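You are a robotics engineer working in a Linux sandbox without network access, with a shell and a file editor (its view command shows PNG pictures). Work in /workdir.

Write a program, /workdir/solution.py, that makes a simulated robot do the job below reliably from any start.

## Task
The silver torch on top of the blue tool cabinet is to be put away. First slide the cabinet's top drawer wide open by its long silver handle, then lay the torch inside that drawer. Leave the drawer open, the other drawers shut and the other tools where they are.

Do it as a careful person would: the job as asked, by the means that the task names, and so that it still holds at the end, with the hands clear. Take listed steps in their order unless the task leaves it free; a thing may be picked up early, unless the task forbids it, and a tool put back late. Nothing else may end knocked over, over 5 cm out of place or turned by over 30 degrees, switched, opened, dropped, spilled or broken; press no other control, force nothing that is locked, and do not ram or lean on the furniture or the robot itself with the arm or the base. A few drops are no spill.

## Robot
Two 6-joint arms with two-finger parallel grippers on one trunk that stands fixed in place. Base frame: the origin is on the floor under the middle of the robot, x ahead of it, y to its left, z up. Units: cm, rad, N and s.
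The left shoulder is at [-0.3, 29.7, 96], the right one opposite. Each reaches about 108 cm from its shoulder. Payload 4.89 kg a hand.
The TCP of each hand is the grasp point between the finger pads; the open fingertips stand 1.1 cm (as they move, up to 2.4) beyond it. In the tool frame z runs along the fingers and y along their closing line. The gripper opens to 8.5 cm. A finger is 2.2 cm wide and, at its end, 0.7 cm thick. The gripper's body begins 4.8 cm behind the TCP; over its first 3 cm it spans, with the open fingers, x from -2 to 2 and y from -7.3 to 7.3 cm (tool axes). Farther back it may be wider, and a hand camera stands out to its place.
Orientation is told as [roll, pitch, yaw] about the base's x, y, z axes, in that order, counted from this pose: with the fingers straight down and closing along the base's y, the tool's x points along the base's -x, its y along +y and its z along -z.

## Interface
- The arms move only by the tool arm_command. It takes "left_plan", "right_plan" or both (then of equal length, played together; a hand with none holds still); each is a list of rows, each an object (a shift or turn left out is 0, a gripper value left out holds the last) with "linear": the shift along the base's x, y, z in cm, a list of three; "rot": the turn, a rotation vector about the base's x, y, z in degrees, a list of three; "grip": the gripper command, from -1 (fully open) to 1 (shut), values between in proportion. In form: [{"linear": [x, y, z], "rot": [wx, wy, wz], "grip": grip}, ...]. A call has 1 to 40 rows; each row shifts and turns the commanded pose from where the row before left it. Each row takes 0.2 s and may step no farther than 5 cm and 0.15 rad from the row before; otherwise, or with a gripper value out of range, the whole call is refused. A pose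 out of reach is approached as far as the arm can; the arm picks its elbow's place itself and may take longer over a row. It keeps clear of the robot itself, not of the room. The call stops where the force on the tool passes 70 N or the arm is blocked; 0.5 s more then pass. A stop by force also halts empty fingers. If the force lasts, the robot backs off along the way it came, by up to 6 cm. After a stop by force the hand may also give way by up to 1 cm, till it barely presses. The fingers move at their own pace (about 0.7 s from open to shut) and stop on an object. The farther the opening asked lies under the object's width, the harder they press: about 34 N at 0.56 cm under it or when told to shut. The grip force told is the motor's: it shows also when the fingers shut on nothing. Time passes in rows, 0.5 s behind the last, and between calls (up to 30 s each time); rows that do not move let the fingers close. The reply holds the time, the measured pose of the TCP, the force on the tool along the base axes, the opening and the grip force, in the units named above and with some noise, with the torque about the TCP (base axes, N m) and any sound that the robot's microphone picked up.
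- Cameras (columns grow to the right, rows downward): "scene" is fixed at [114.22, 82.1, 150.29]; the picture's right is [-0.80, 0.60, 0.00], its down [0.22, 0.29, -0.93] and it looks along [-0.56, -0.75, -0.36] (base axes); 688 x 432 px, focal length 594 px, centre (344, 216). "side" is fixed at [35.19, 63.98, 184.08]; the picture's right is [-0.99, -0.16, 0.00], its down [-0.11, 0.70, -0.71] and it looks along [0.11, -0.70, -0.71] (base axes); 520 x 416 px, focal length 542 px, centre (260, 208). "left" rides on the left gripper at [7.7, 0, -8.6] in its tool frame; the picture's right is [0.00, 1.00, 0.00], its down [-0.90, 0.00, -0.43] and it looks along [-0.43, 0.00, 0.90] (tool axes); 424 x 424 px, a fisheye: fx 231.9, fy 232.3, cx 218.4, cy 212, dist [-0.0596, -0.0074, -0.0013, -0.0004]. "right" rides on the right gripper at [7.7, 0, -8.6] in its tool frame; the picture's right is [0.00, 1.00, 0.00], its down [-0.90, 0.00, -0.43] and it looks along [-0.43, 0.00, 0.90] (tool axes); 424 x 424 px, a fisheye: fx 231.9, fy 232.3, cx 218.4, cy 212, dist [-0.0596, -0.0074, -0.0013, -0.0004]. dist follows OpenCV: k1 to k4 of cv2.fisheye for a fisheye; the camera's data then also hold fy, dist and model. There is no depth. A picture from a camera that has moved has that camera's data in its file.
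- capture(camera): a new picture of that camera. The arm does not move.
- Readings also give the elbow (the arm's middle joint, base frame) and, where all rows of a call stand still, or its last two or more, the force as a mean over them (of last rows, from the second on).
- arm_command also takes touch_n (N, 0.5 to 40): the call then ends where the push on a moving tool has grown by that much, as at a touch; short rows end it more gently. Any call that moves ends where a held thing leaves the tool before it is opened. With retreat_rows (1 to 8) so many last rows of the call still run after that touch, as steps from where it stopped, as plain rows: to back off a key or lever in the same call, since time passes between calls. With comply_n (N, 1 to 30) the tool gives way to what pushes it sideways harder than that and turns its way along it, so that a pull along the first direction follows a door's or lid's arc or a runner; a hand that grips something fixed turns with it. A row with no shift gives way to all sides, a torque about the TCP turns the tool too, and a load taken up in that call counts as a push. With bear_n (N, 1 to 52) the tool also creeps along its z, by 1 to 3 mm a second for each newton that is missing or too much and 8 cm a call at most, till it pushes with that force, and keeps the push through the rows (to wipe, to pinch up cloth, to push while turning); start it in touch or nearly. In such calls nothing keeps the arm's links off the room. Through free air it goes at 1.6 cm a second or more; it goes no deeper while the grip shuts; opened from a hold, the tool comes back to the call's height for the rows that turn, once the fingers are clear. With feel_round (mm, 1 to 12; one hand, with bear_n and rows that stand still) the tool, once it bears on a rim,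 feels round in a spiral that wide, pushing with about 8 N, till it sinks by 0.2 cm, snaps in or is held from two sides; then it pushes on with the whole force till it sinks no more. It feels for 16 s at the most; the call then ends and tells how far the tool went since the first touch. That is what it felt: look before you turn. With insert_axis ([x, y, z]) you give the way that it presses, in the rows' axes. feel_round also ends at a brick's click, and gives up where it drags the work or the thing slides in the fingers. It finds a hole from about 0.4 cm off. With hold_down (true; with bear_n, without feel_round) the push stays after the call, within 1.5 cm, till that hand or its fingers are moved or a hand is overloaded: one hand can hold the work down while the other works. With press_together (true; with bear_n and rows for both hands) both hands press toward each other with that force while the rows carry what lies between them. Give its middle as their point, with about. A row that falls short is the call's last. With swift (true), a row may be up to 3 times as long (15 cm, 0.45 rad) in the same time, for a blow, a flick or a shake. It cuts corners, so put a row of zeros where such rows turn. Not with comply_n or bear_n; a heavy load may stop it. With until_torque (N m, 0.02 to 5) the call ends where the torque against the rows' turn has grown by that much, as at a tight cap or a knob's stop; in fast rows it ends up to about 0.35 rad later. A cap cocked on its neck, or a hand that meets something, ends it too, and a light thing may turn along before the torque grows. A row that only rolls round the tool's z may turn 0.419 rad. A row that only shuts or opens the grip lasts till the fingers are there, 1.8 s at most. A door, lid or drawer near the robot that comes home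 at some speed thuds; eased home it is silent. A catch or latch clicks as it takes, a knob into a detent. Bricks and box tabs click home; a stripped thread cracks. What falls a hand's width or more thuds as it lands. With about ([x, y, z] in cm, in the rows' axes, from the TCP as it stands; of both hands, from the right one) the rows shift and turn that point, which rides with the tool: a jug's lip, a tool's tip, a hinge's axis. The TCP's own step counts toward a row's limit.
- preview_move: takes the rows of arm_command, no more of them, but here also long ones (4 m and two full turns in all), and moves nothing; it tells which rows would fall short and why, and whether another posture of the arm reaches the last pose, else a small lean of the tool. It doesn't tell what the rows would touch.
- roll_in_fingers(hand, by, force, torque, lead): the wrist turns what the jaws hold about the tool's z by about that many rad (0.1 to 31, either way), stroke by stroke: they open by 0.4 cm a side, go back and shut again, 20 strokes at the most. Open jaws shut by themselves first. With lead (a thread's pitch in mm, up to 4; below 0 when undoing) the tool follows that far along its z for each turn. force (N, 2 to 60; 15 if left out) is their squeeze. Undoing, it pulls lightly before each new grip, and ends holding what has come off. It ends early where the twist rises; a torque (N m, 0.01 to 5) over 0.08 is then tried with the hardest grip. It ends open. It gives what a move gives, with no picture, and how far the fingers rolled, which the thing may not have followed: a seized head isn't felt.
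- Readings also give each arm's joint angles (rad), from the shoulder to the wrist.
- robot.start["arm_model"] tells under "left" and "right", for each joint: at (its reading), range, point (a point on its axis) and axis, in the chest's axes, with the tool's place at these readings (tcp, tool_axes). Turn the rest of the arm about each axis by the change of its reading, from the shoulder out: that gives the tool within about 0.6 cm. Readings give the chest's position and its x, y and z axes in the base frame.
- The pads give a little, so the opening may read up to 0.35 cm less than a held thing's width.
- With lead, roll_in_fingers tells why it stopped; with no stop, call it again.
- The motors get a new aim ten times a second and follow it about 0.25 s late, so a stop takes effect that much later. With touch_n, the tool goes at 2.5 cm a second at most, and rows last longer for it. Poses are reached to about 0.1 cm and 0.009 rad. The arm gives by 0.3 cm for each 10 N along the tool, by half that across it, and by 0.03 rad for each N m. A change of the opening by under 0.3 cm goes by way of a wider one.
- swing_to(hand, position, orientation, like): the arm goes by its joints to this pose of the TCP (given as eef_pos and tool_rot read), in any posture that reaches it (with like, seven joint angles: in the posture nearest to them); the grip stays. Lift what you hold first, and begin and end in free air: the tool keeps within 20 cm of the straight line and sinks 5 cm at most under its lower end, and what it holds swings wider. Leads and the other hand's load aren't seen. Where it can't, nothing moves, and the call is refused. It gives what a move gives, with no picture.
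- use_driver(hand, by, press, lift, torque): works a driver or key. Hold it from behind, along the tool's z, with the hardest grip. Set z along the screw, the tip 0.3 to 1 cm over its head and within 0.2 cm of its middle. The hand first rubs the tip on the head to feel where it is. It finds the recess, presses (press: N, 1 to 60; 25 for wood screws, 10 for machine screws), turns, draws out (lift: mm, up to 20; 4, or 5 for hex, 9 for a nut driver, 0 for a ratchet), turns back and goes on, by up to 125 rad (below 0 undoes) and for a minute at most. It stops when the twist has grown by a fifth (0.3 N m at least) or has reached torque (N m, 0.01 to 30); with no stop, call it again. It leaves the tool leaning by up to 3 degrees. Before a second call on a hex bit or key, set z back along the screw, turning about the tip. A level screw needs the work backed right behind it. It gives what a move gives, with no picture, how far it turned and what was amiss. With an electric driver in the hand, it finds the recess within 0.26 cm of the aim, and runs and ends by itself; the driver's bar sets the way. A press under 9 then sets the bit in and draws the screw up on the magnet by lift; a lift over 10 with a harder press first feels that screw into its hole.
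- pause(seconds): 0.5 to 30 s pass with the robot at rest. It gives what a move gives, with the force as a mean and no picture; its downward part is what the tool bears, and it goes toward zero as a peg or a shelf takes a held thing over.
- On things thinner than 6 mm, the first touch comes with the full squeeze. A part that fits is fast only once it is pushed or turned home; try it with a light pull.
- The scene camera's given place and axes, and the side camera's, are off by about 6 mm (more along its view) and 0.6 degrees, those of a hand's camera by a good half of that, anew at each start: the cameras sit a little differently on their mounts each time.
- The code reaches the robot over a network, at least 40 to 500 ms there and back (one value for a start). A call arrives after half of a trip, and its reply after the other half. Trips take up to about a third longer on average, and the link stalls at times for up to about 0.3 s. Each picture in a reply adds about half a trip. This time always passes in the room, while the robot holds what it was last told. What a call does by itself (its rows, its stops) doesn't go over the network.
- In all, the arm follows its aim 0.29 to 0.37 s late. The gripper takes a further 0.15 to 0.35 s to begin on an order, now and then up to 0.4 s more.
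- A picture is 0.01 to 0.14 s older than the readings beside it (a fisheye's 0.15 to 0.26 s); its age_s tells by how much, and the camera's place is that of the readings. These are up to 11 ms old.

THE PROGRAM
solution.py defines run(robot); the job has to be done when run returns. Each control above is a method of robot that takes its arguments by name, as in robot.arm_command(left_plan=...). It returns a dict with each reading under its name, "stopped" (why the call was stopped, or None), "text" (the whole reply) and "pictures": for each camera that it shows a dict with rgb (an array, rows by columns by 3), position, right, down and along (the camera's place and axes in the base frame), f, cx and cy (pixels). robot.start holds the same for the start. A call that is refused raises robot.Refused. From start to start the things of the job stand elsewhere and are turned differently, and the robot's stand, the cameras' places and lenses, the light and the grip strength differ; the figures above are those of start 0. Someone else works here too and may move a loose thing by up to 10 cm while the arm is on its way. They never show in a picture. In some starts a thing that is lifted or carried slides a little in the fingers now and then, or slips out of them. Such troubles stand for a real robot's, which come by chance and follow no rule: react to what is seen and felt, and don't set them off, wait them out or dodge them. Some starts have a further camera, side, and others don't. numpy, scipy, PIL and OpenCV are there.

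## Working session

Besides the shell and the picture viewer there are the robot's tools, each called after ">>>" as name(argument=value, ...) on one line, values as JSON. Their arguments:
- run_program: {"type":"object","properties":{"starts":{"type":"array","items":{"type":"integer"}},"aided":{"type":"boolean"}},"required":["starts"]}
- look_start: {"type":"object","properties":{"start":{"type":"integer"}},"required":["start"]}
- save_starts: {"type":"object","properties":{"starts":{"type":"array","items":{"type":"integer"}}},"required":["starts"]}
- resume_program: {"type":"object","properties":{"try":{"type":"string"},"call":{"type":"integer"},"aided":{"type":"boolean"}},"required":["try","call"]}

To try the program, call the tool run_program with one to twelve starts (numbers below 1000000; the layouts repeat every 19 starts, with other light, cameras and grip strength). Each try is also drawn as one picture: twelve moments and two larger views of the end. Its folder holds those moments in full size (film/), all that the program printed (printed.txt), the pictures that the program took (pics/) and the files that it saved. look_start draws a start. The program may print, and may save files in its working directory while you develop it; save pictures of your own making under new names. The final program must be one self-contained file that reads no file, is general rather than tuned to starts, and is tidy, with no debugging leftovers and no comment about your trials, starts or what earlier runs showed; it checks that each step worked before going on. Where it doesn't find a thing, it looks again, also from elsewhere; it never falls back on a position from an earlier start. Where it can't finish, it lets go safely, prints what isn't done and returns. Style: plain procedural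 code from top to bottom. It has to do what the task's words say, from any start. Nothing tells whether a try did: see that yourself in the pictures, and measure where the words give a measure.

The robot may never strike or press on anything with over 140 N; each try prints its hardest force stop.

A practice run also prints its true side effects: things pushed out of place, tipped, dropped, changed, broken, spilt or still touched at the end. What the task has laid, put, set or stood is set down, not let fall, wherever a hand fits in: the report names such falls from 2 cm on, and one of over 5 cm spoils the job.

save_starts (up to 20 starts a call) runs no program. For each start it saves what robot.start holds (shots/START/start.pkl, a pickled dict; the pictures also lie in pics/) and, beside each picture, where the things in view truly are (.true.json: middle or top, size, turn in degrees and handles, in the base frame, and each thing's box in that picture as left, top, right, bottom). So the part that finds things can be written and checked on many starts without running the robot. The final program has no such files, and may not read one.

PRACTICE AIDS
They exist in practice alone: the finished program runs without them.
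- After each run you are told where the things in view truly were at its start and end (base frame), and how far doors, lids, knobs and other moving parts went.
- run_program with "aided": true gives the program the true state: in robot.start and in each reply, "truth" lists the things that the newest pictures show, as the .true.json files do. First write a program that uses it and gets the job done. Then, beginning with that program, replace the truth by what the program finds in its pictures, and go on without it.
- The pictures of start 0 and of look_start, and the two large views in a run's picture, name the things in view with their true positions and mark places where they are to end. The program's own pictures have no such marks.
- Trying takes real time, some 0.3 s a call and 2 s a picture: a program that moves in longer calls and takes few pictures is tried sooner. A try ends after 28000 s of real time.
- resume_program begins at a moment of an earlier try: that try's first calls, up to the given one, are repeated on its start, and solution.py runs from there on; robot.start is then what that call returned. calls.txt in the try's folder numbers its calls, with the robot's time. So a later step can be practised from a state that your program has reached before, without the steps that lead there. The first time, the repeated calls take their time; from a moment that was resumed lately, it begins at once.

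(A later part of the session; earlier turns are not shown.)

View /workdir/dev/z.png

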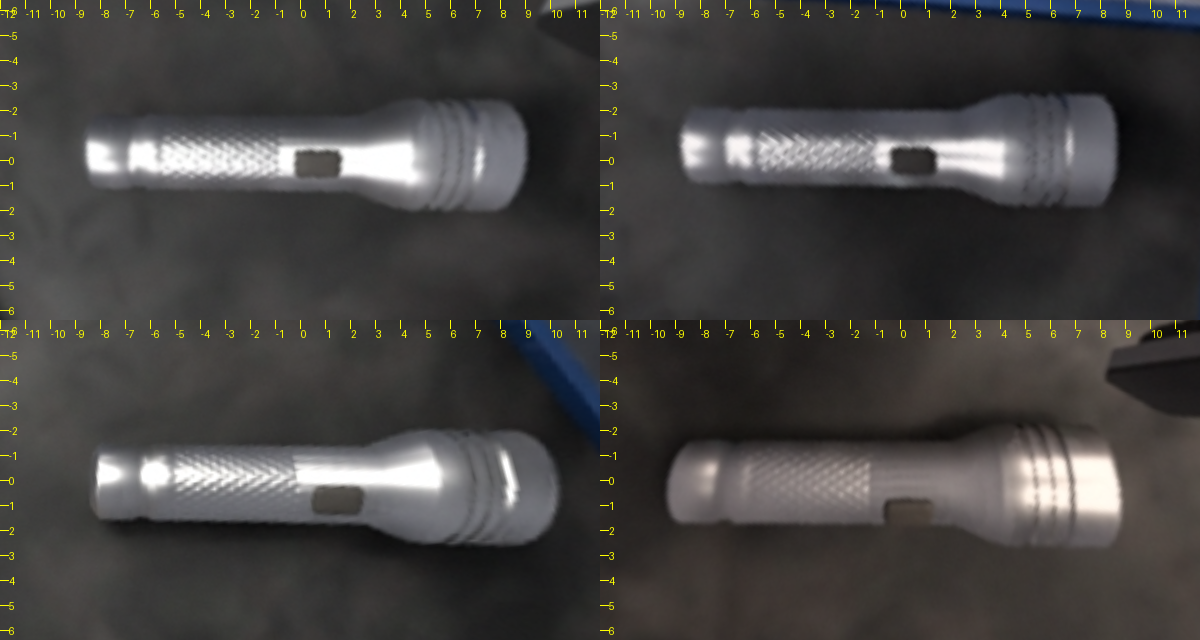

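```bash
cd /workdir/dev; ls -la; cat p_head.py p_arm.py p_room.py
```

```text
total 14064
drwxr-xr-x 2 agent agent    4096 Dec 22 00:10 .
drwxr-xr-x 7 agent agent    4096 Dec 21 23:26 ..
-rw-r--r-- 1 agent agent 3561341 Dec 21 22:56 all_left.png
-rw-r--r-- 1 agent agent 3499884 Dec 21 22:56 all_right.png
-rw-r--r-- 1 agent agent 3559347 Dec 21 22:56 all_scene.png
-rw-r--r-- 1 agent agent 3131049 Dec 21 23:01 all_side.png
-rw-r--r-- 1 agent agent    1835 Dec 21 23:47 lib.py
-rw-r--r-- 1 agent agent     911 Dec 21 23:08 m1.py
-rw-r--r-- 1 agent agent     769 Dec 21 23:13 m2.py
-rw-r--r-- 1 agent agent    1472 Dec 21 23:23 m3.py
-rw-r--r-- 1 agent agent     881 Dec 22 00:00 m4.py
-rw-r--r-- 1 agent agent     575 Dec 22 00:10 m5.py
-rw-r--r-- 1 agent agent    4983 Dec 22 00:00 p_arm.py
-rw-r--r-- 1 agent agent    7116 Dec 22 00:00 p_drawer.py
-rw-r--r-- 1 agent agent     250 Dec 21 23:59 p_head.py
-rw-r--r-- 1 agent agent    9085 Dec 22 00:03 p_move.py
-rw-r--r-- 1 agent agent    4230 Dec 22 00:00 p_room.py
-rw-r--r-- 1 agent agent    8807 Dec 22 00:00 p_see.py
-rw-r--r-- 1 agent agent    1175 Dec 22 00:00 sim.py
-rw-r--r-- 1 agent agent     793 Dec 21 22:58 summ.py
-rw-r--r-- 1 agent agent    1093 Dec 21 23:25 t1.py
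-rw-r--r-- 1 agent agent    1322 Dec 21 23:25 t2.py
-rw-r--r-- 1 agent agent    1175 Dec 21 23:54 t3.py
-rw-r--r-- 1 agent agent     981 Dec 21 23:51 t4.py
-rw-r--r-- 1 agent agent    2725 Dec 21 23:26 x1.py
-rw-r--r-- 1 agent agent     733 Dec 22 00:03 x2.py
-rw-r--r-- 1 agent agent  520662 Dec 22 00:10 z.png
"""Slide the tool cabinet's top drawer wide open by its handle and lay the torch inside."""
from itertools import product

import cv2
import numpy as np
from scipy.optimize import least_squares, minimize
from scipy.spatial.transform import Rotation

# ---------------------------------------------------------------- arm model
# The left arm is the mirror image of the right one. Joint vectors hold the six moving joints.

UP = np.array([0.0, 0.0, 1.0])
TOOL_DOWN = np.diag([-1.0, 1.0, -1.0])
HANDS = ("left", "right")
ARM_BASE = np.array([6.0, -42.0, 96.0])
UPPER_ARM, FOREARM, WRIST_SIDE, WRIST_LINK, TOOL_LENGTH = 42.5, 39.2, 13.4, 10.0, 24.2
JOINT_LOW = np.array([-2.967, -1.658, 0.035, -1.152, -2.967, -3.054])
JOINT_HIGH = np.array([2.967, 1.955, 2.862, 4.765, 2.967, 3.054])
FULL_OPENING = 8.5
CAMERA_PLACE = np.array([7.7, 0.0, -8.6])
CAMERA_SIGHT = 0.3      # angle between the fingers and the middle of the camera's free view
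# Balls (x, y, z, radius in the tool frame) that cover the hand, its camera and its open fingers.
HAND_BALLS = np.array([[0, 0, -26, 5], [0, 0, -20, 4.2], [0, 0, -15, 4.2], [0, 0, -11, 4.2],
                       [7.7, 0, -9.5, 2.8], [4.5, 0, -12, 2.5], [0, 0, -7, 2.4],
                       [0, 5.2, -6.8, 2.2], [0, -5.2, -6.8, 2.2]])
FINGER_BALLS = np.array([[0, 5.7, -3, 1.8], [0, -5.7, -3, 1.8], [0, 4.7, 0, 1.4], [0, -4.7, 0, 1.4],
                         [0, 0, 0.8, 1.6]])


def other_of(hand):
    return HANDS[1 - HANDS.index(hand)]


def mirror(hand):
    return np.array([1.0, 1.0 if hand == "right" else -1.0, 1.0])


def wrap(angle):
    return (angle + np.pi) % (2 * np.pi) - np.pi


def forward(hand, q):
    """TCP places, tool axes and the balls (middles, radii) that cover the arm, for rows of joint angles."""
    q = np.atleast_2d(q)
    c, s = np.cos(q[:, :1]), np.sin(q[:, :1])
    ahead, side = np.hstack([c, s, 0 * c]), np.hstack([-s, c, 0 * c])

    def leaning(angle):
        return np.sin(angle)[:, None] * ahead + np.cos(angle)[:, None] * UP

    upper, fore = UPPER_ARM * leaning(q[:, 1]), FOREARM * leaning(q[:, 1] + q[:, 2])
    link = leaning(q[:, 1] + q[:, 2] - q[:, 3] + np.pi / 2)
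    base = ARM_BASE + 0 * ahead
    elbow = base + upper
    wrist = elbow + fore + WRIST_SIDE * side
    z = np.cos(q[:, 4:5]) * side + np.sin(q[:, 4:5]) * np.cross(side, link)
    x = -np.cos(q[:, 5:6]) * link - np.sin(q[:, 5:6]) * np.cross(z, link)
    tcp = wrist + WRIST_LINK * link + TOOL_LENGTH * z
    balls = [(base - 11 * UP, 7.5), (base, 7.0), (base + 9 * side, 6.0), (base + 15.7 * side, 6.0)]
    balls += [(base + 13.8 * side + t * upper, 5.4) for t in (0.2, 0.4, 0.6, 0.8)]
    balls += [(elbow + 15 * side, 7.0), (elbow + 2 * side, 6.5)]
    balls += [(elbow + 0.7 * side + t * fore, 4.6) for t in (0.2, 0.36, 0.52, 0.68, 0.84)]
    balls += [(elbow + fore - side, 5.0), (wrist - 7 * side, 4.4), (wrist - 1.5 * link, 5.0), (wrist + 5 * link, 4.3)]
    m = mirror(hand)
    tcp, x, z = tcp * m, x * m, z * m
    axes = np.stack([x, np.cross(z, x), z], -1)
    in_tool = np.vstack([HAND_BALLS, FINGER_BALLS])
    middles = np.concatenate([np.stack([b[0] for b in balls], 1) * m,
                              tcp[:, None] + np.einsum("nij,kj->nki", axes, in_tool[:, :3])], 1)
    return tcp, axes, middles, np.concatenate([[b[1] for b in balls], in_tool[:, 3]])


def inverse(hand, tcp, axes, wrist_sign):
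    """Joint angles for rows of tool poses, with the wrist bent to the given side; NaN out of reach."""
    m = mirror(hand)
    tcp = np.atleast_2d(tcp) * m
    axes = np.broadcast_to(axes, (len(tcp), 3, 3))
    x, z = axes[:, :, 0] * m, axes[:, :, 2] * m
    centre = tcp - TOOL_LENGTH * z - ARM_BASE
    with np.errstate(invalid="ignore", divide="ignore"):
        pan = np.arctan2(centre[:, 1], centre[:, 0]) - np.arcsin(WRIST_SIDE / np.hypot(centre[:, 0], centre[:, 1]))
        ahead = np.stack([np.cos(pan), np.sin(pan), 0 * pan], 1)
        side = np.cross(UP, ahead)
        bend = wrist_sign * np.arccos(np.sum(z * side, 1))
        link = np.cross(z, side) / np.sin(bend)[:, None]
        wrist = centre - WRIST_LINK * link
        out, high = np.sum(wrist * ahead, 1), wrist[:, 2]
        elbow = np.arccos((out ** 2 + high ** 2 - UPPER_ARM ** 2 - FOREARM ** 2) / (2 * UPPER_ARM * FOREARM))
        lift = np.arctan2(out, high) - np.arctan2(FOREARM * np.sin(elbow), UPPER_ARM + FOREARM * np.cos(elbow))
        pitch = lift + elbow + np.pi / 2 - np.arctan2(np.sum(link * ahead, 1), link[:, 2])
        roll = np.arctan2(-np.sum(x * np.cross(z, link), 1), -np.sum(x * link, 1))
    q = np.stack([pan, lift, elbow, pitch, bend, roll], 1)
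    middle = (JOINT_LOW + JOINT_HIGH) / 2
    return middle + wrap(q - middle)


def joints(reading, hand):
    return np.delete(np.array(reading[hand + "_joint angles"], float), 2)


def tool_pose(reading, hand):
    turn = Rotation.from_euler("xyz", reading[hand + "_tool_rot"]).as_matrix()
    return np.array(reading[hand + "_eef_pos"], float), turn @ TOOL_DOWN


def tool_axes(z, y):
    """The tool's axes with the fingers along z and closing along y."""
    z = np.asarray(z, float) / np.linalg.norm(z)
    x = np.cross(y, z)
    x /= np.linalg.norm(x)
    return np.stack([x, np.cross(z, x), z], 1)

# ---------------------------------------------------------------- cabinet and room
# Cabinet frame: origin on the floor under the middle of the shut handle's lip, x out of the front, z up.
# A cabinet's place is (x, y, turn) of that frame; a room is a dict with "cabinet" and "pulled" (cm).

FRONT, BACK, HALF_WIDTH, MAT_Z, RIM_Z, RIM_WIDTH = -3.5, -49.1, 33.9, 96.0, 97.1, 0.7
HANDLE_Z, HANDLE_HALF, DRAWER_PITCH, PANEL = 91.65, 29.3, 9.4, 1.3
DRAWER_HALF, DRAWER_FLOOR, DRAWER_TOP, DRAWER_TRAVEL = 32.0, 85.2, 93.1, 37.5
TRAY_HALF, TRAY_TOP = 30.3, 91.0
BOTTOM = 16.0
HANDLE_HEIGHTS = (HANDLE_Z, 82.3, 72.9, 63.5, 54.2, 33.7)
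FAR = 500.0
STAND_BOXES = np.array([[[-12, -55, 74], [16, 55, 80]], [[-10, -10, 0], [10, 10, 75]],
                        [[-12, -3, 80], [-6, 3, 145]], [[-19, -12, 142], [1, 12, 161]]], float)


def cabinet_axes(cabinet):
    return Rotation.from_euler("z", cabinet[2]).as_matrix()


def to_base(cabinet, points):
    return np.asarray(points, float) @ cabinet_axes(cabinet).T + [cabinet[0], cabinet[1], 0]


def to_cabinet(cabinet, points):
    return (np.asarray(points, float) - [cabinet[0], cabinet[1], 0]) @ cabinet_axes(cabinet)


def box_distance(points, low, high):
    gap = np.maximum(low - points, points - high)
    return np.linalg.norm(np.maximum(gap, 0), axis=-1) + np.minimum(gap.max(-1), 0)


def room_boxes(pulled, working):
    """What the arms keep away from, in the cabinet frame; unless working, also where things may lie."""
    return np.array([
        [[BACK, -HALF_WIDTH, 0], [FRONT, HALF_WIDTH, RIM_Z + (0 if working else 4)]],
        [[FRONT, -HANDLE_HALF, 0], [0.2, HANDLE_HALF, DRAWER_TOP - DRAWER_PITCH]],
        [[FRONT + pulled, -HANDLE_HALF, HANDLE_Z - 1.2], [0.2 + pulled, HANDLE_HALF, DRAWER_TOP]],
        [[FRONT + pulled - PANEL, -DRAWER_HALF, DRAWER_FLOOR - 1], [FRONT + pulled, DRAWER_HALF, DRAWER_TOP]],
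        [[FRONT - 1, -TRAY_HALF, DRAWER_FLOOR - 1], [FRONT + pulled, TRAY_HALF, DRAWER_FLOOR if working else TRAY_TOP]],
        [[FRONT - 1, -TRAY_HALF, DRAWER_FLOOR], [FRONT + pulled, 0.4 - TRAY_HALF, TRAY_TOP]],
        [[FRONT - 1, TRAY_HALF - 0.4, DRAWER_FLOOR], [FRONT + pulled, TRAY_HALF, TRAY_TOP]],
        [[BACK, HALF_WIDTH, 85], [FRONT - 3, HALF_WIDTH + 7, 92]],     # push bar
        [[-FAR, -FAR, 0], [BACK - 1, FAR, FAR]],                       # wall behind
        [[-FAR, 50, 120], [-36, FAR, 140]],                            # peg in the wall
        [[-FAR, 56, 0], [FRONT, FAR, FAR]],                            # shelves beside it
        [[105, -FAR, 0], [FAR, 12, 140]]], float)                      # far side of the aisle


def gap_between(a, a_radii, b, b_radii):
    """Least gap between two sets of balls, row by row."""
    return (np.linalg.norm(a[:, :, None] - b[:, None], axis=-1) - a_radii[:, None] - b_radii).min((1, 2))


def clearance(hand, q, room, other=None, working=False):
    """Least free space round the arm for rows of joint angles. The fingers of a working hand are left out."""
    q = np.atleast_2d(q)
    valid = np.all((q > JOINT_LOW + 0.12) & (q < JOINT_HIGH - 0.12), 1)
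    _, _, middles, radii = forward(hand, np.nan_to_num(q))
    wrist = len(radii) - len(HAND_BALLS) - len(FINGER_BALLS)
    last = len(radii) - working * len(FINGER_BALLS)
    local = to_cabinet(room["cabinet"], middles[:, 2:last])
    free = [(box_distance(local, *box) - radii[2:last]).min(1) for box in room_boxes(room["pulled"], working)]
    free += [(box_distance(middles[:, 4:], *box) - radii[4:]).min(1) for box in STAND_BOXES]
    free.append(gap_between(middles[:, wrist - 4:], radii[wrist - 4:], middles[:, :7], radii[:7]))
    free.append(gap_between(middles[:, wrist + 2:], radii[wrist + 2:], middles[:, 7:wrist - 3], radii[7:wrist - 3]))
    count = 2 if other is None else len(radii)
    theirs = forward(other_of(hand), np.zeros(6) if other is None else other)[2]
    free.append(gap_between(middles, radii, theirs[:, :count], radii[:count]) - 1.5)
    return np.where(valid, np.min(free, 0), -FAR)


def line(a, b, step):
    """Evenly spaced points from a to b, no coordinate changing by more than step at a time."""
    return np.linspace(a, b, int(np.ceil(np.max(np.abs(np.subtract(b, a))) / step)) + 2)
```

```bash
cd /workdir/dev; cat p_see.py p_move.py
```

```text
# ---------------------------------------------------------------- cameras


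def project(picture, points):
    """Pixel places of points in the base frame, and whether they lie in the picture."""
    offset = np.asarray(points, float) - picture["position"]
    x, y, z = offset @ picture["right"], offset @ picture["down"], offset @ picture["along"]
    if picture.get("model") == "fisheye":
        off_axis = np.hypot(x, y) + 1e-9
        angle = np.minimum(np.arctan2(off_axis, z), 1.5)
        scale = angle * np.polyval([*picture["dist"][::-1], 1], angle ** 2) / off_axis
    else:
        scale = 1 / np.maximum(z, 1e-3)
    u = picture["cx"] - 0.5 + picture["f"] * x * scale
    v = picture["cy"] - 0.5 + picture.get("fy", picture["f"]) * y * scale
    height, width = picture["rgb"].shape[:2]
    return u, v, (z > 0) & (u >= 0) & (v >= 0) & (u <= width - 1) & (v <= height - 1)


def sample(picture, image, points):
    """The image's values at a 2-D array of points in the base frame; zero outside the picture."""
    u, v, inside = project(picture, points)
    u, v = np.where(inside, u, -9).astype(np.float32), np.where(inside, v, -9).astype(np.float32)
    return cv2.remap(image.astype(np.float32), u, v, cv2.INTER_LINEAR)


def make_view(reading, camera):
    """A picture with each pixel's ray, its colour classes, and whether it shows the room and not the robot."""
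    view = dict(reading["pictures"][camera])
    rgb = cv2.GaussianBlur(np.asarray(view["rgb"], np.float32), (0, 0), 0.7)
    rows, columns = np.indices(rgb.shape[:2])
    a, b = (columns + 0.5 - view["cx"]) / view["f"], (rows + 0.5 - view["cy"]) / view.get("fy", view["f"])
    radius = np.hypot(a, b) + 1e-9
    usable = np.ones(radius.shape, bool)
    if view.get("model") == "fisheye":
        angles = np.linspace(0, 1.4, 200)
        angle = np.interp(radius, angles * np.polyval([*view["dist"][::-1], 1], angles ** 2), angles)
        usable = (radius < 0.92) | (cv2.erode(rgb.max(2), np.ones((7, 7))) > 30)
    else:
        angle = np.arctan(radius)
    rays = np.stack([np.sin(angle) * a / radius, np.sin(angle) * b / radius, np.cos(angle)], -1)
    rays = rays @ np.array([view["right"], view["down"], view["along"]])
    for hand in HANDS:
        _, _, middles, radii = forward(hand, joints(reading, hand))
        if hand == camera:
            finger = np.abs(a) - reading[hand + "_opening"] / 8.5 * 0.29
            usable &= ~((b > 0.54) | (finger > -0.02) & ((b > 0.27) | (b > 0.06) & (finger < 0.19)))
        for middle, size in zip(middles[0] - view["position"], radii):
            distance = np.linalg.norm(middle)
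            if distance > 20:
                usable &= rays @ middle < np.sqrt(distance ** 2 - size ** 2)
    usual = np.median(rgb[usable], 0)
    red, green, blue = np.moveaxis(rgb, -1, 0)
    cast = np.clip((usual[2] - usual[0]) / (usual[2] + usual[0]), 0.0, 0.2)
    blueness = np.minimum((blue - red) / (blue + red + 12) - 0.6 * cast, 2 * (blue - green) / (blue + green + 12))
    blue_share = np.clip((blueness - 0.16) / 0.16, 0, 1)
    dark_share = np.clip((95 - rgb.mean(2)) / 30, 0, 1) * (1 - blue_share)
    view.update(rgb=rgb, rays=rays, usable=usable,
                classes=np.stack([blue_share, dark_share, 1 - blue_share - dark_share], -1))
    return view


# ---------------------------------------------------------------- finding the cabinet

NOTHING, PAINT, MAT, METAL, TRAY = range(5)
# How strongly a blue, a dark and a light pixel speak for each kind of surface.
EVIDENCE = np.array([[0, 0, 0], [2, -1, -2], [-1, 1, -2], [-1.5, -1, 0.5], [-1, 0.7, -0.3]], np.float32)


def cabinet_parts(pulled):
    """The cabinet as boxes (kind, low corner, high corner), with its top drawer pulled out so far."""
    w, rim = HALF_WIDTH, RIM_WIDTH
    parts = [(PAINT, (BACK, -w, BOTTOM), (FRONT, w, MAT_Z - 0.1)),
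             (MAT, (BACK + rim, rim - w, MAT_Z - 1), (FRONT - rim, w - rim, MAT_Z)),
             (PAINT, (BACK, -w, MAT_Z - 1), (BACK + rim, w, RIM_Z)),
             (PAINT, (FRONT - rim, -w, MAT_Z - 1), (FRONT, w, RIM_Z)),
             (PAINT, (BACK, -w, MAT_Z - 1), (FRONT, rim - w, RIM_Z)),
             (PAINT, (BACK, w - rim, MAT_Z - 1), (FRONT, w, RIM_Z))]
    for z in HANDLE_HEIGHTS:
        out = pulled * (z == HANDLE_Z)
        parts += [(METAL, (FRONT + out, -HANDLE_HALF, z + 0.9), (out, HANDLE_HALF, z + 1.2)),
                  (METAL, (out - 0.3, -HANDLE_HALF, z - 1.2), (out, HANDLE_HALF, z + 1.2))]
    if pulled > 2:
        face = FRONT + pulled
        parts += [(PAINT, (face - PANEL, -DRAWER_HALF, DRAWER_FLOOR - 1), (face, DRAWER_HALF, DRAWER_TOP)),
                  (TRAY, (FRONT, -TRAY_HALF, DRAWER_FLOOR - 1), (face - PANEL, TRAY_HALF, TRAY_TOP))]
    return parts


def pixel_set(view, count):
    """About so many usable pixels of a view: the camera's place, their rays, and their evidence for each kind."""
    chosen = np.flatnonzero(view["usable"])
    chosen = np.random.default_rng(0).permutation(chosen)[:count]
    return view["position"], view["rays"].reshape(-1, 3)[chosen], view["classes"].reshape(-1, 3)[chosen] @ EVIDENCE.T


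def surface_kinds(room, position, rays):
    """The kind of the cabinet's surface that each ray meets first."""
    origin = to_cabinet(room["cabinet"], position).astype(np.float32)
    slowness = (1 / (rays @ cabinet_axes(room["cabinet"]) + 1e-9)).T.astype(np.float32, order="C")
    nearest, kinds = np.full(len(rays), np.inf, np.float32), np.full(len(rays), NOTHING)
    for kind, low, high in cabinet_parts(room["pulled"]):
        a, b = ((np.float32(corner) - origin)[:, None] * slowness for corner in (low, high))
        enter, leave = np.minimum(a, b).max(0), np.maximum(a, b).min(0)
        hit = (enter < leave) & (enter > 0) & (enter < nearest)
        nearest[hit], kinds[hit] = enter[hit], kind
    return kinds


def agreement(room, pixel_sets):
    """How well the pixels bear out the cabinet, and the most that they could."""
    found = most = 0.0
    for position, rays, evidence in pixel_sets:
        kinds = surface_kinds(room, position, rays)
        found += evidence[np.arange(len(kinds)), kinds].sum()
        most += EVIDENCE.max(1)[kinds].sum()
    return float(found), float(most)


def fit_cabinet(cabinet, pixel_sets, reach, rounds):
    """Shift and turn the shut cabinet, by steps that begin at reach (cm), to where it agrees best."""
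    scale = np.array([1, 1, 0.025])
    result = minimize(lambda p: -agreement({"cabinet": p * scale, "pulled": 0}, pixel_sets)[0], cabinet / scale,
                      method="Nelder-Mead",
                      options={"initial_simplex": cabinet / scale + reach * np.vstack([np.zeros(3), np.eye(3)]),
                               "maxfev": rounds, "xatol": 0.03, "fatol": np.inf})
    return result.x * scale, -result.fun


def cabinet_guesses(views):
    """Places where a dark rectangle with a blue rim lies at the height of the cabinet's top."""
    x, y = np.meshgrid(np.arange(-40.0, 170), np.arange(-150.0, 150))
    plane = np.stack([x, y, 0 * x + RIM_Z], -1)
    inside = rim = 0
    for view in views:
        classes = view["classes"] * view["usable"][..., None]
        inside = inside + sample(view, classes @ EVIDENCE[MAT], plane)
        rim = rim + sample(view, cv2.dilate(classes[..., 0], np.ones((5, 5))), plane)
    u, v = np.meshgrid(np.arange(-45, 46), np.arange(-45, 46))
    half_depth, guesses = (FRONT - BACK) / 2, []
    for turn in np.radians(np.arange(0, 180, 5)):
        c, s = np.cos(turn), np.sin(turn)
        outside = np.maximum(np.abs(u * c + v * s) - half_depth, np.abs(v * c - u * s) - HALF_WIDTH)
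        score = sum(cv2.filter2D(image, -1, shape.astype(np.float32), borderType=cv2.BORDER_CONSTANT)
                    for image, shape in ((inside, outside < -2), (rim, 4 * (np.abs(outside + 0.5) < 1.5))))
        best = np.unravel_index(score.argmax(), score.shape)
        guesses.append((score[best], x[best], y[best], turn))
    out = half_depth - FRONT
    return [np.array([x + out * np.cos(turn + flip), y + out * np.sin(turn + flip), turn + flip])
            for _, x, y, turn in guesses for flip in (0, np.pi)]


def locate_cabinet(views):
    """The cabinet's place, or None if nothing in the views looks like it."""
    few = [pixel_set(view, 3000) for view in views]
    guesses = sorted(cabinet_guesses(views), key=lambda c: -agreement({"cabinet": c, "pulled": 0}, few)[0])
    cabinet, _ = max((fit_cabinet(guess, few, 3, 70) for guess in guesses[:6]), key=lambda fit: fit[1])
    many = [pixel_set(view, 30000 if view.get("model") == "fisheye" else 10000) for view in views]
    cabinet, _ = fit_cabinet(cabinet, many, 1, 80)
    found, most = agreement({"cabinet": cabinet, "pulled": 0}, many)
    return cabinet if found > max(0.25 * most, 2500) else None

# ---------------------------------------------------------------- planning moves


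def find_path(hand, start, goal, room, other):
    """Corners of a free path in joint space, from two random trees grown towards each other; or None."""
    ends = clearance(hand, [start, goal], room, other)

    def free(a, b):
        q = line(a, b, 0.03)
        needed = np.full(len(q), 4.0)
        for end, free_there in zip((start, goal), ends):
            needed = np.minimum(needed, free_there - 0.4 + 6 * np.abs(q - end).max(1))
        return bool(np.all(clearance(hand, q, room, other) > needed))

    if free(start, goal):
        return [start, goal]
    random = np.random.default_rng(0)
    low, high = np.minimum(start, goal) - 0.7, np.maximum(start, goal) + 0.7
    low[2] = max(low[2], 0.35)
    trees = [[[start]], [[goal]]]
    for turn in range(3000):
        mine, theirs = trees[turn % 2], trees[1 - turn % 2]
        aim = random.uniform(low, high)
        branch = min(mine, key=lambda b: np.linalg.norm(b[-1] - aim))
        step = aim - branch[-1]
        new = branch[-1] + step * min(1, random.uniform(0.1, 0.9) / np.linalg.norm(step))
        if abs(new[4]) < 0.1 or not free(branch[-1], new):
            continue
        mine.append(branch + [new])
        facing = min(theirs, key=lambda b: np.linalg.norm(b[-1] - new))
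        if free(new, facing[-1]):
            path = (mine[-1] + facing[::-1])[::1 if turn % 2 == 0 else -1]
            break
    else:
        return None
    for _ in range(2):
        path = [q for a, b in zip(path, path[1:]) for q in waypoints(a, b, 0.3)[:-1]] + [path[-1]]
        corners, at = [path[0]], 0
        while at < len(path) - 1:
            at = next((k for k in range(len(path) - 1, at + 1, -1) if free(path[at], path[k])), at + 1)
            corners.append(path[at])
        path = corners[::-1]
    return path


def waypoints(a, b, step):
    """Stops along a straight line in joint space, none of them where the wrist is stretched straight."""
    points = line(a, b, step)
    keep = np.abs(points[:, 4]) > 0.08
    keep[[0, -1]] = True
    return points[keep]


def pose_line(poses, step=4.0):
    """Tool places and axes along straight moves through the poses."""
    places, axes = [poses[0][0][None]], [poses[0][1][None]]
    for (a, a_axes), (b, b_axes) in zip(poses, poses[1:]):
        turn = Rotation.from_matrix(b_axes @ a_axes.T).as_rotvec()
        share = line(0, 1, 1 / max(np.linalg.norm(b - a) / step, np.linalg.norm(turn) / 0.2, 0.5))[1:, None]
        places.append(a + share * (b - a))
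        axes.append(Rotation.from_rotvec(share * turn).as_matrix() @ a_axes)
    return np.concatenate(places), np.concatenate(axes)


def awkwardness(q):
    """A penalty for a run of postures that is out of reach, jumps, or comes near a straight wrist or elbow."""
    if not np.isfinite(q).all() or np.abs(np.diff(q, axis=0)).max(initial=0) > 0.6:
        return FAR
    return 10 * max(0, 0.45 - np.abs(np.sin(q[:, 4])).min()) + 10 * max(0, 0.55 - q[:, 2].min())


def rest_postures():
    """Postures with the hand raised and pointing down."""
    return np.array([[pan, lift, fore - lift, fore, np.pi / 2, pan] for pan in np.arange(-1.0, 1.25, 0.2)
                     for lift in (-0.7, -0.4, -0.1) for fore in (0.7, 1.0, 1.3)])


def resting_place(hand, now, room, busy, stay=True):
    """A posture for an idle arm, clear of the room and of the other arm's postures; and its free space."""
    options = np.vstack([now, rest_postures()]) if stay else rest_postures()
    free = clearance(hand, options, room)
    _, _, middles, radii = forward(hand, options)
    for theirs in forward(other_of(hand), busy)[2]:
        free = np.minimum(free, gap_between(middles, radii, theirs[None], radii) - 1.5)
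    best = np.argmax(np.minimum(free, 6) - 0.6 * np.abs(options - now) @ [1, 1, 1, 0.3, 0.3, 0.1])
    return options[best], free[best]


# ---------------------------------------------------------------- moving
# A job is a dict with the robot, its latest reading and the room as far as it is known.


def pose_of(job, hand):
    return tool_pose(job["reading"], hand)


def joints_of(job, hand):
    return joints(job["reading"], hand)


def look(job, camera):
    """A view from a camera, once the arms have come to rest."""
    job["reading"] = job["robot"].pause(seconds=0.5)
    return make_view(dict(job["reading"], pictures=job["robot"].capture(camera=camera)["pictures"]), camera)


def play(job, hand, rows, **options):
    """Run the rows, in several calls if they are many. Tells whether they were stopped."""
    for first in range(0, len(rows), 40):
        job["reading"] = job["robot"].arm_command(**{hand + "_plan": rows[first:first + 40]}, **options)
        if job["reading"]["stopped"]:
            return True
    return False


def move(job, hand, place, axes=None, step=2.0, **options):
    """Move the tool in a straight line, by step (cm) a row. Tells whether it got there."""
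    start, start_axes = pose_of(job, hand)
    shift = place - start
    turn = np.zeros(3) if axes is None else Rotation.from_matrix(axes @ start_axes.T).as_rotvec()
    count = int(np.ceil(max(1, np.linalg.norm(shift) / step, np.linalg.norm(turn) / 0.08)))
    row = {"linear": (shift / count).tolist(), "rot": np.degrees(turn / count).tolist()}
    stopped = play(job, hand, [row] * count, **options)
    return not stopped and np.linalg.norm(pose_of(job, hand)[0] - place) < 1.0


def set_fingers(job, hand, width):
    """Open or shut the fingers to a width (cm); returns the opening that they reach."""
    play(job, hand, [{"grip": float(np.clip(1 - 2 * width / FULL_OPENING, -1, 1))}])
    return job["reading"][hand + "_opening"]


def swing(job, hand, q):
    """Go to a nearby posture by the joints. Tells whether the arm got there."""
    tcp, axes, _, _ = forward(hand, q)
    turn = Rotation.from_matrix(axes[0] @ TOOL_DOWN).as_euler("xyz")
    try:
        job["reading"] = job["robot"].swing_to(hand=hand, position=tcp[0].tolist(), orientation=turn.tolist(),
                                               like=np.insert(q, 2, 0.0).tolist())
    except job["robot"].Refused as refusal:
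        print("DBG refused", refusal)
        return False
    return not job["reading"]["stopped"] and np.abs(joints_of(job, hand) - q).max() < 0.15


def travel(job, hand, goal):
    """Take the empty hand through free air to a posture."""
    for step in (0.8, 0.4, 0.2):
        start = joints_of(job, hand)
        if np.abs(start - goal).max() < 0.01:
            return
        path = find_path(hand, start, goal, job["room"], joints_of(job, other_of(hand)))
        print("DBG travel", hand, None if path is None else np.round(path, 2).tolist())
        if path and all(swing(job, hand, q) for a, b in zip(path, path[1:]) for q in waypoints(a, b, step)[1:]):
            return
    raise RuntimeError(f"the {hand} arm found no free way")


def make_way(job, hand, postures, room=None):
    """Take the other arm out of the way of this arm's postures, if it is in it."""
    idle = other_of(hand)
    busy = np.vstack([joints_of(job, hand), postures])
    travel(job, idle, resting_place(idle, joints_of(job, idle), room or job["room"], busy)[0])


def viewpoint(job, target, distance, hands, avoid=()):
    """The hand and posture that best show a point from above, turned away from the views to avoid."""
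    tilts = [(0.0, 0.0)] + list(product((0.2, 0.4, 0.6, 0.8), np.arange(8) * np.pi / 4))
    lean, towards, spin, scale = np.array([(*tilt, *rest) for tilt in tilts
                                           for rest in product(np.arange(12) * np.pi / 6, (1.0, 0.8))]).T
    leaning = Rotation.from_rotvec(np.stack([lean * np.cos(towards), lean * np.sin(towards), 0 * lean], 1))
    axes = (leaning * Rotation.from_euler("z", spin) * Rotation.from_euler("y", CAMERA_SIGHT)).as_matrix() @ TOOL_DOWN
    places = target + distance * scale[:, None] * leaning.apply(UP) - axes @ CAMERA_PLACE
    best = (-np.inf, None, None)
    for hand in hands:
        q = inverse(hand, places, axes, 1)
        free = clearance(hand, q, job["room"])
        score = np.minimum(free, 6) - 6 * lean + 8 * scale - [awkwardness(posture[None]) for posture in q]
        score -= np.nan_to_num(np.abs(q - joints_of(job, hand))) @ [1, 1, 0.5, 0.5, 0.5, 0.5]
        for view in avoid:
            score -= 8 * np.maximum(0, axes[:, :, 1] @ view["right"])
        score[free < 2] = -np.inf
        if score.max() > best[0]:
            best = (score.max(), hand, q[score.argmax()])
    return best[1:]


def look_at(job, spot, distance, hands=HANDS, avoid=()):
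    """Bring a hand's camera over a spot of the cabinet frame and take a view."""
    hand, q = viewpoint(job, to_base(job["room"]["cabinet"], spot), distance, hands, avoid)
    if hand is None:
        raise RuntimeError("no hand can reach a place to look from")
    make_way(job, hand, q)
    travel(job, hand, q)
    if job["reading"][hand + "_opening"] < FULL_OPENING - 0.5:
        set_fingers(job, hand, FULL_OPENING)
    return look(job, hand)
```

```bash
cd /workdir/dev; cat p_drawer.py; echo ------; cat x2.py; echo ------; cat lib.py; echo -----; cat sim.py
```

```text
# ---------------------------------------------------------------- the drawer


def find_cabinet(job):
    """Find the cabinet in all cameras, then place it exactly with a hand's camera from above."""
    cameras = list(job["reading"]["pictures"])
    views = [make_view(job["reading"], camera) for camera in cameras]
    cabinet = locate_cabinet(views)
    for turn in (0.7, -1.4):
        if cabinet is None:
            for hand in HANDS:
                place, axes = pose_of(job, hand)
                move(job, hand, place + 5 * UP, Rotation.from_euler("z", turn).as_matrix() @ axes, touch_n=15)
            views += [look(job, camera) for camera in cameras]
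            cabinet = locate_cabinet(views)
    if cabinet is None:
        raise RuntimeError("the cabinet was not found")
    job["room"] = {"cabinet": cabinet, "pulled": 0.0}
    print("DBG coarse", cabinet)
    close = []
    for _ in range(3):
        close.append(look_at(job, [-14, 0, MAT_Z], 42, avoid=close))
        pixels = [pixel_set(view, 60000) for view in close]
        cabinet = fit_cabinet(fit_cabinet(cabinet, pixels, 2, 60)[0], pixels, 0.5, 60)[0]
        job["room"]["cabinet"] = cabinet
        found, most = agreement(job["room"], pixels)
        print("DBG fine", cabinet, found, found / most)
        if len(close) > 1 and found > 0.3 * most:
            return
    raise RuntimeError("what was taken for the cabinet does not look like it from close by")


def handle_pose(cabinet, grip, out, back=0.0):
    """The level tool on the handle's lip when that stands out so far, or drawn back along the fingers."""
    fingers = np.array([-np.cos(grip["slant"]), np.sin(grip["slant"]), 0])
    place = np.array([out, grip["along"], HANDLE_Z]) - back * fingers
    return to_base(cabinet, place), cabinet_axes(cabinet) @ tool_axes(fingers, grip["side"] * UP)


def plan_pull(job):
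    """Choose hand, posture, spot on the handle and slant of the fingers for the roomiest whole pull."""
    cabinet, pulled = job["room"]["cabinet"], job["room"]["pulled"]
    wide = {"cabinet": cabinet, "pulled": DRAWER_TRAVEL}
    stages = [(pulled, 9.0)] + [(out, 0.0) for out in line(pulled, DRAWER_TRAVEL, 5.0)] + [(DRAWER_TRAVEL, 4.0)]
    options = []
    for hand, wrist, side, slant, along in product(HANDS, (1, -1), (1, -1), np.radians(np.arange(-70, 71, 10)),
                                                   np.arange(-25.0, 26, 5)):
        grip = {"hand": hand, "wrist": wrist, "side": side, "slant": slant, "along": along}
        if abs(along + 4 * np.sin(slant)) > 24:     # the fingertips stay on the rail, away from the lock
            continue
        poses = [handle_pose(cabinet, grip, *stage) for stage in stages]
        q = inverse(hand, np.array([pose[0] for pose in poses]), poses[0][1], wrist)
        cost = awkwardness(q) + 1.2 * slant ** 2 + abs(along) / 50
        if cost < 6:
            free = min(clearance(hand, q[:2], job["room"], working=True).min(),
                       clearance(hand, q[-2:], wide, working=True).min(),
                       clearance(hand, q, {"cabinet": cabinet, "pulled": 0}, working=True).min())
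            options.append((min(free, 3.5) - cost, free, cost, dict(grip, postures=q)))
    best = (-np.inf, None)
    for score, free, cost, grip in sorted(options, key=lambda option: -option[0])[:80]:
        if score > best[0] and free > 0.5:
            idle = other_of(grip["hand"])
            free = min(free, resting_place(idle, joints_of(job, idle), wide, grip["postures"])[1])
            if free > 0.5 and min(free, 3.5) - cost > best[0]:
                best = (min(free, 3.5) - cost, grip)
                print("DBG pull", round(free, 1), round(cost, 1), {k: v for k, v in grip.items() if k != "postures"})
    if best[1] is None:
        raise RuntimeError("no arm has room to pull the drawer")
    return best[1]


def take_handle(job, grip):
    """Feel for the handle's lip with shut fingers, then pinch the rail. Returns how far the lip stands out."""
    hand, cabinet, out = grip["hand"], job["room"]["cabinet"], job["room"]["pulled"]
    slant = abs(grip["slant"])
    tip = 2.4 * np.cos(slant) + 1.1 * np.sin(slant)
    set_fingers(job, hand, 0)
    move(job, hand, *handle_pose(cabinet, grip, out + tip + 2.0))
    missed = move(job, hand, *handle_pose(cabinet, grip, out + tip - 2.0), step=0.25, touch_n=3)
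    felt = to_cabinet(cabinet, pose_of(job, hand)[0])[0] - tip
    print("DBG felt", felt, missed)
    move(job, hand, *handle_pose(cabinet, grip, felt, 6.0))
    if missed or abs(felt - out) > 1.9:
        return None
    set_fingers(job, hand, 5.5)
    move(job, hand, *handle_pose(cabinet, grip, felt), step=0.5, touch_n=8)
    if 1.7 < set_fingers(job, hand, 0) < 3.2:
        return felt
    leave_handle(job, hand)
    return None


def leave_handle(job, hand):
    set_fingers(job, hand, 5.5)
    place, axes = pose_of(job, hand)
    move(job, hand, place - 4.0 * axes[:, 2], step=1.0)


def pull(job, hand, out):
    """Draw the held handle out, easing the drawer against its stop. Returns how far it then stands out."""
    outward = cabinet_axes(job["room"]["cabinet"])[:, 0]
    start = pose_of(job, hand)[0] - out * outward
    stages = [(out + 2, 0.25, {}), (DRAWER_TRAVEL / 2, 1.0, {}), (DRAWER_TRAVEL - 2.5, 1.0, {}),
              (DRAWER_TRAVEL + 1, 0.25, {"touch_n": 7})]
    for aim, step, options in stages:
        if aim > out:
            move(job, hand, pose_of(job, hand)[0] + (aim - out) * outward, step=step, comply_n=8, **options)
            out = (pose_of(job, hand)[0] - start) @ outward
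            print("DBG pulled", out, job["reading"]["stopped"], job["reading"][hand + "_ft_force"], job["reading"][hand + "_opening"], job["reading"][hand + "_finger_force"])
            if out < aim - 1.5 or job["reading"][hand + "_opening"] < 1.5:
                break
    return min(out, DRAWER_TRAVEL)


def measure_drawer(job, view):
    """How far the top drawer stands out in a view from above it."""
    pixels = [pixel_set(view, 20000)]
    outs = np.arange(0, DRAWER_TRAVEL + 2, 0.25)
    scores = [agreement({"cabinet": job["room"]["cabinet"], "pulled": out}, pixels)[0] for out in outs]
    return outs[int(np.argmax(scores))]


def open_drawer(job):
    room = job["room"]
    for _ in range(4):
        grip = plan_pull(job)
        hand = grip["hand"]
        make_way(job, hand, grip["postures"], dict(room, pulled=DRAWER_TRAVEL))
        travel(job, hand, grip["postures"][0])
        out = take_handle(job, grip)
        if out is not None:
            room["pulled"] = pull(job, hand, out)
            leave_handle(job, hand)
        travel(job, hand, resting_place(hand, joints_of(job, hand), room, joints_of(job, other_of(hand)), False)[0])
        seen = measure_drawer(job, look_at(job, [max(room["pulled"] - 17, 5), 5, DRAWER_TOP], 42))
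        print("DBG seen", seen, room["pulled"])
        if abs(seen - room["pulled"]) > 2:
            room["pulled"] = seen
        if room["pulled"] > DRAWER_TRAVEL - 4:
            return
    raise RuntimeError(f"the drawer came out by only {room['pulled']:.0f} cm")

------
import pickle
_look=look; _n=[0]
def look(job,camera):
    job["reading"] = job["robot"].pause(seconds=0.5)
    r=job["robot"].capture(camera=camera); _n[0]+=1
    r=dict(job['reading'],pictures=r['pictures'],truth=r.get('truth'))
    pickle.dump((camera,r,job.get('room'),job['robot'].start.get('truth')),open(f'view{_n[0]:02d}.pkl','wb'))
    job['truth']=r.get('truth')
    return make_view(r,camera)
def run(robot):
    job=dict(robot=robot,reading=robot.start)
    find_cabinet(job)
    open_drawer(job)
    room=job['room'];cab=room['cabinet']
    v=look_at(job,[-26,12,MAT_Z],38)
    t=[t for t in job['truth'] if t['name']=='torch'][0]; p=to_cabinet(cab,t['centre'])
    v=look_at(job,p,26)
    v=look_at(job,p,20,avoid=[v])
------
import pickle,json,glob,numpy as np,cv2
from PIL import Image, ImageDraw
def start(i): return pickle.load(open(f'/workdir/shots/{i}/start.pkl','rb'))
def truth(i):
    th={}
    for f in glob.glob(f'/workdir/shots/{i}/pics/*.true.json'):
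        for t in json.load(open(f))['things']: th[t['name']]=t
    return th
def cabframe(i):
    d=truth(i)['top tool cabinet drawer']; a=np.array(d['axis'],float); a/=np.linalg.norm(a)
    R=np.stack([a,np.cross([0,0,1],a),[0,0,1]],1); o=np.array(d['handles'][0]); o[2]=0
    return R,o
def project(p,P):
    d=np.asarray(P,float)-p['position']; x=d@p['right']; y=d@p['down']; z=d@p['along']
    if p.get('model')=='fisheye':
        r=np.hypot(x,y)+1e-9; t=np.arctan2(r,z); k=p['dist']; td=t*(1+k[0]*t**2+k[1]*t**4+k[2]*t**6+k[3]*t**8)
        return np.stack([p['cx']+p['f']*td*x/r,p['cy']+p['fy']*td*y/r],-1),t<1.1
    return np.stack([p['cx']+p['f']*x/z,p['cy']+p['f']*y/z],-1),z>1
def warp(p,P):
    uv,ok=project(p,P); h,w=p['rgb'].shape[:2]
    ok=ok&(uv[...,0]>0)&(uv[...,0]<w-1)&(uv[...,1]>0)&(uv[...,1]<h-1)
    return cv2.remap(p['rgb'],uv[...,0].astype('f4')-0.5,uv[...,1].astype('f4')-0.5,cv2.INTER_LINEAR),ok
def grid(im,u0,v0,su,sv,step=5):
    im=Image.fromarray(im.astype('u1')); d=ImageDraw.Draw(im); W,H=im.size
    for u in range(-300,300,step):
        x=(u-u0)/su
        if 0<=x<W: d.line([(x,0),(x,8)],fill='yellow'); d.text((x+1,8),str(u),fill='yellow')
    for v in range(-300,300,step):
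        y=(v-v0)/sv
        if 0<=y<H: d.line([(0,y),(8,y)],fill='yellow'); d.text((9,y-5),str(v),fill='yellow')
    return im
import os,time
ALL=sorted(int(d) for d in os.listdir('/workdir/shots'))
def truecab(i):
    R,o=cabframe(i); return np.array([o[0],o[1],np.arctan2(R[1,0],R[0,0])])
def parts(*names): return '\n'.join(open(f'/workdir/dev/p_{n}.py').read() for n in names)
-----
# offline kinematic stand-in to test the planners
from lib import *
import sys
exec(parts('head','arm','room','see','move','drawer'))
class Rob:
    Refused=KeyError
def setq(job,hand,q):
    t,a,_,_=forward(hand,q); r=job['reading']; r[hand+'_joint angles']=np.insert(q,2,0); r[hand+'_eef_pos']=t[0]; r[hand+'_tool_rot']=Rotation.from_matrix(a[0]@TOOL_DOWN).as_euler('xyz')
def swing(job,hand,q): setq(job,hand,q); return True
def look(job,c): return dict(right=pose_of(job,c)[1][:,1],hand=c)
def set_fingers(job,h,w): return w
if __name__=='__main__':
  for i in map(int,sys.argv[1:]):
    t=time.time();print('=====',i)
    job=dict(robot=Rob,reading=start(i),room=dict(cabinet=truecab(i),pulled=0.))
    v=look_at(job,[-14,0,MAT_Z],42); v=look_at(job,[-14,0,MAT_Z],42,avoid=[v])
    g=plan_pull(job);h=g['hand']; make_way(job,h,g['postures'],dict(job['room'],pulled=37.5)); travel(job,h,g['postures'][0])
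    setq(job,h,g['postures'][-1]); job['room']['pulled']=37.5
    travel(job,h,resting_place(h,joints_of(job,h),job['room'],joints_of(job,other_of(h)),False)[0])
    look_at(job,[20,5,DRAWER_TOP],42); look_at(job,[-26,12,MAT_Z],38)
    print(round(time.time()-t,1))
```

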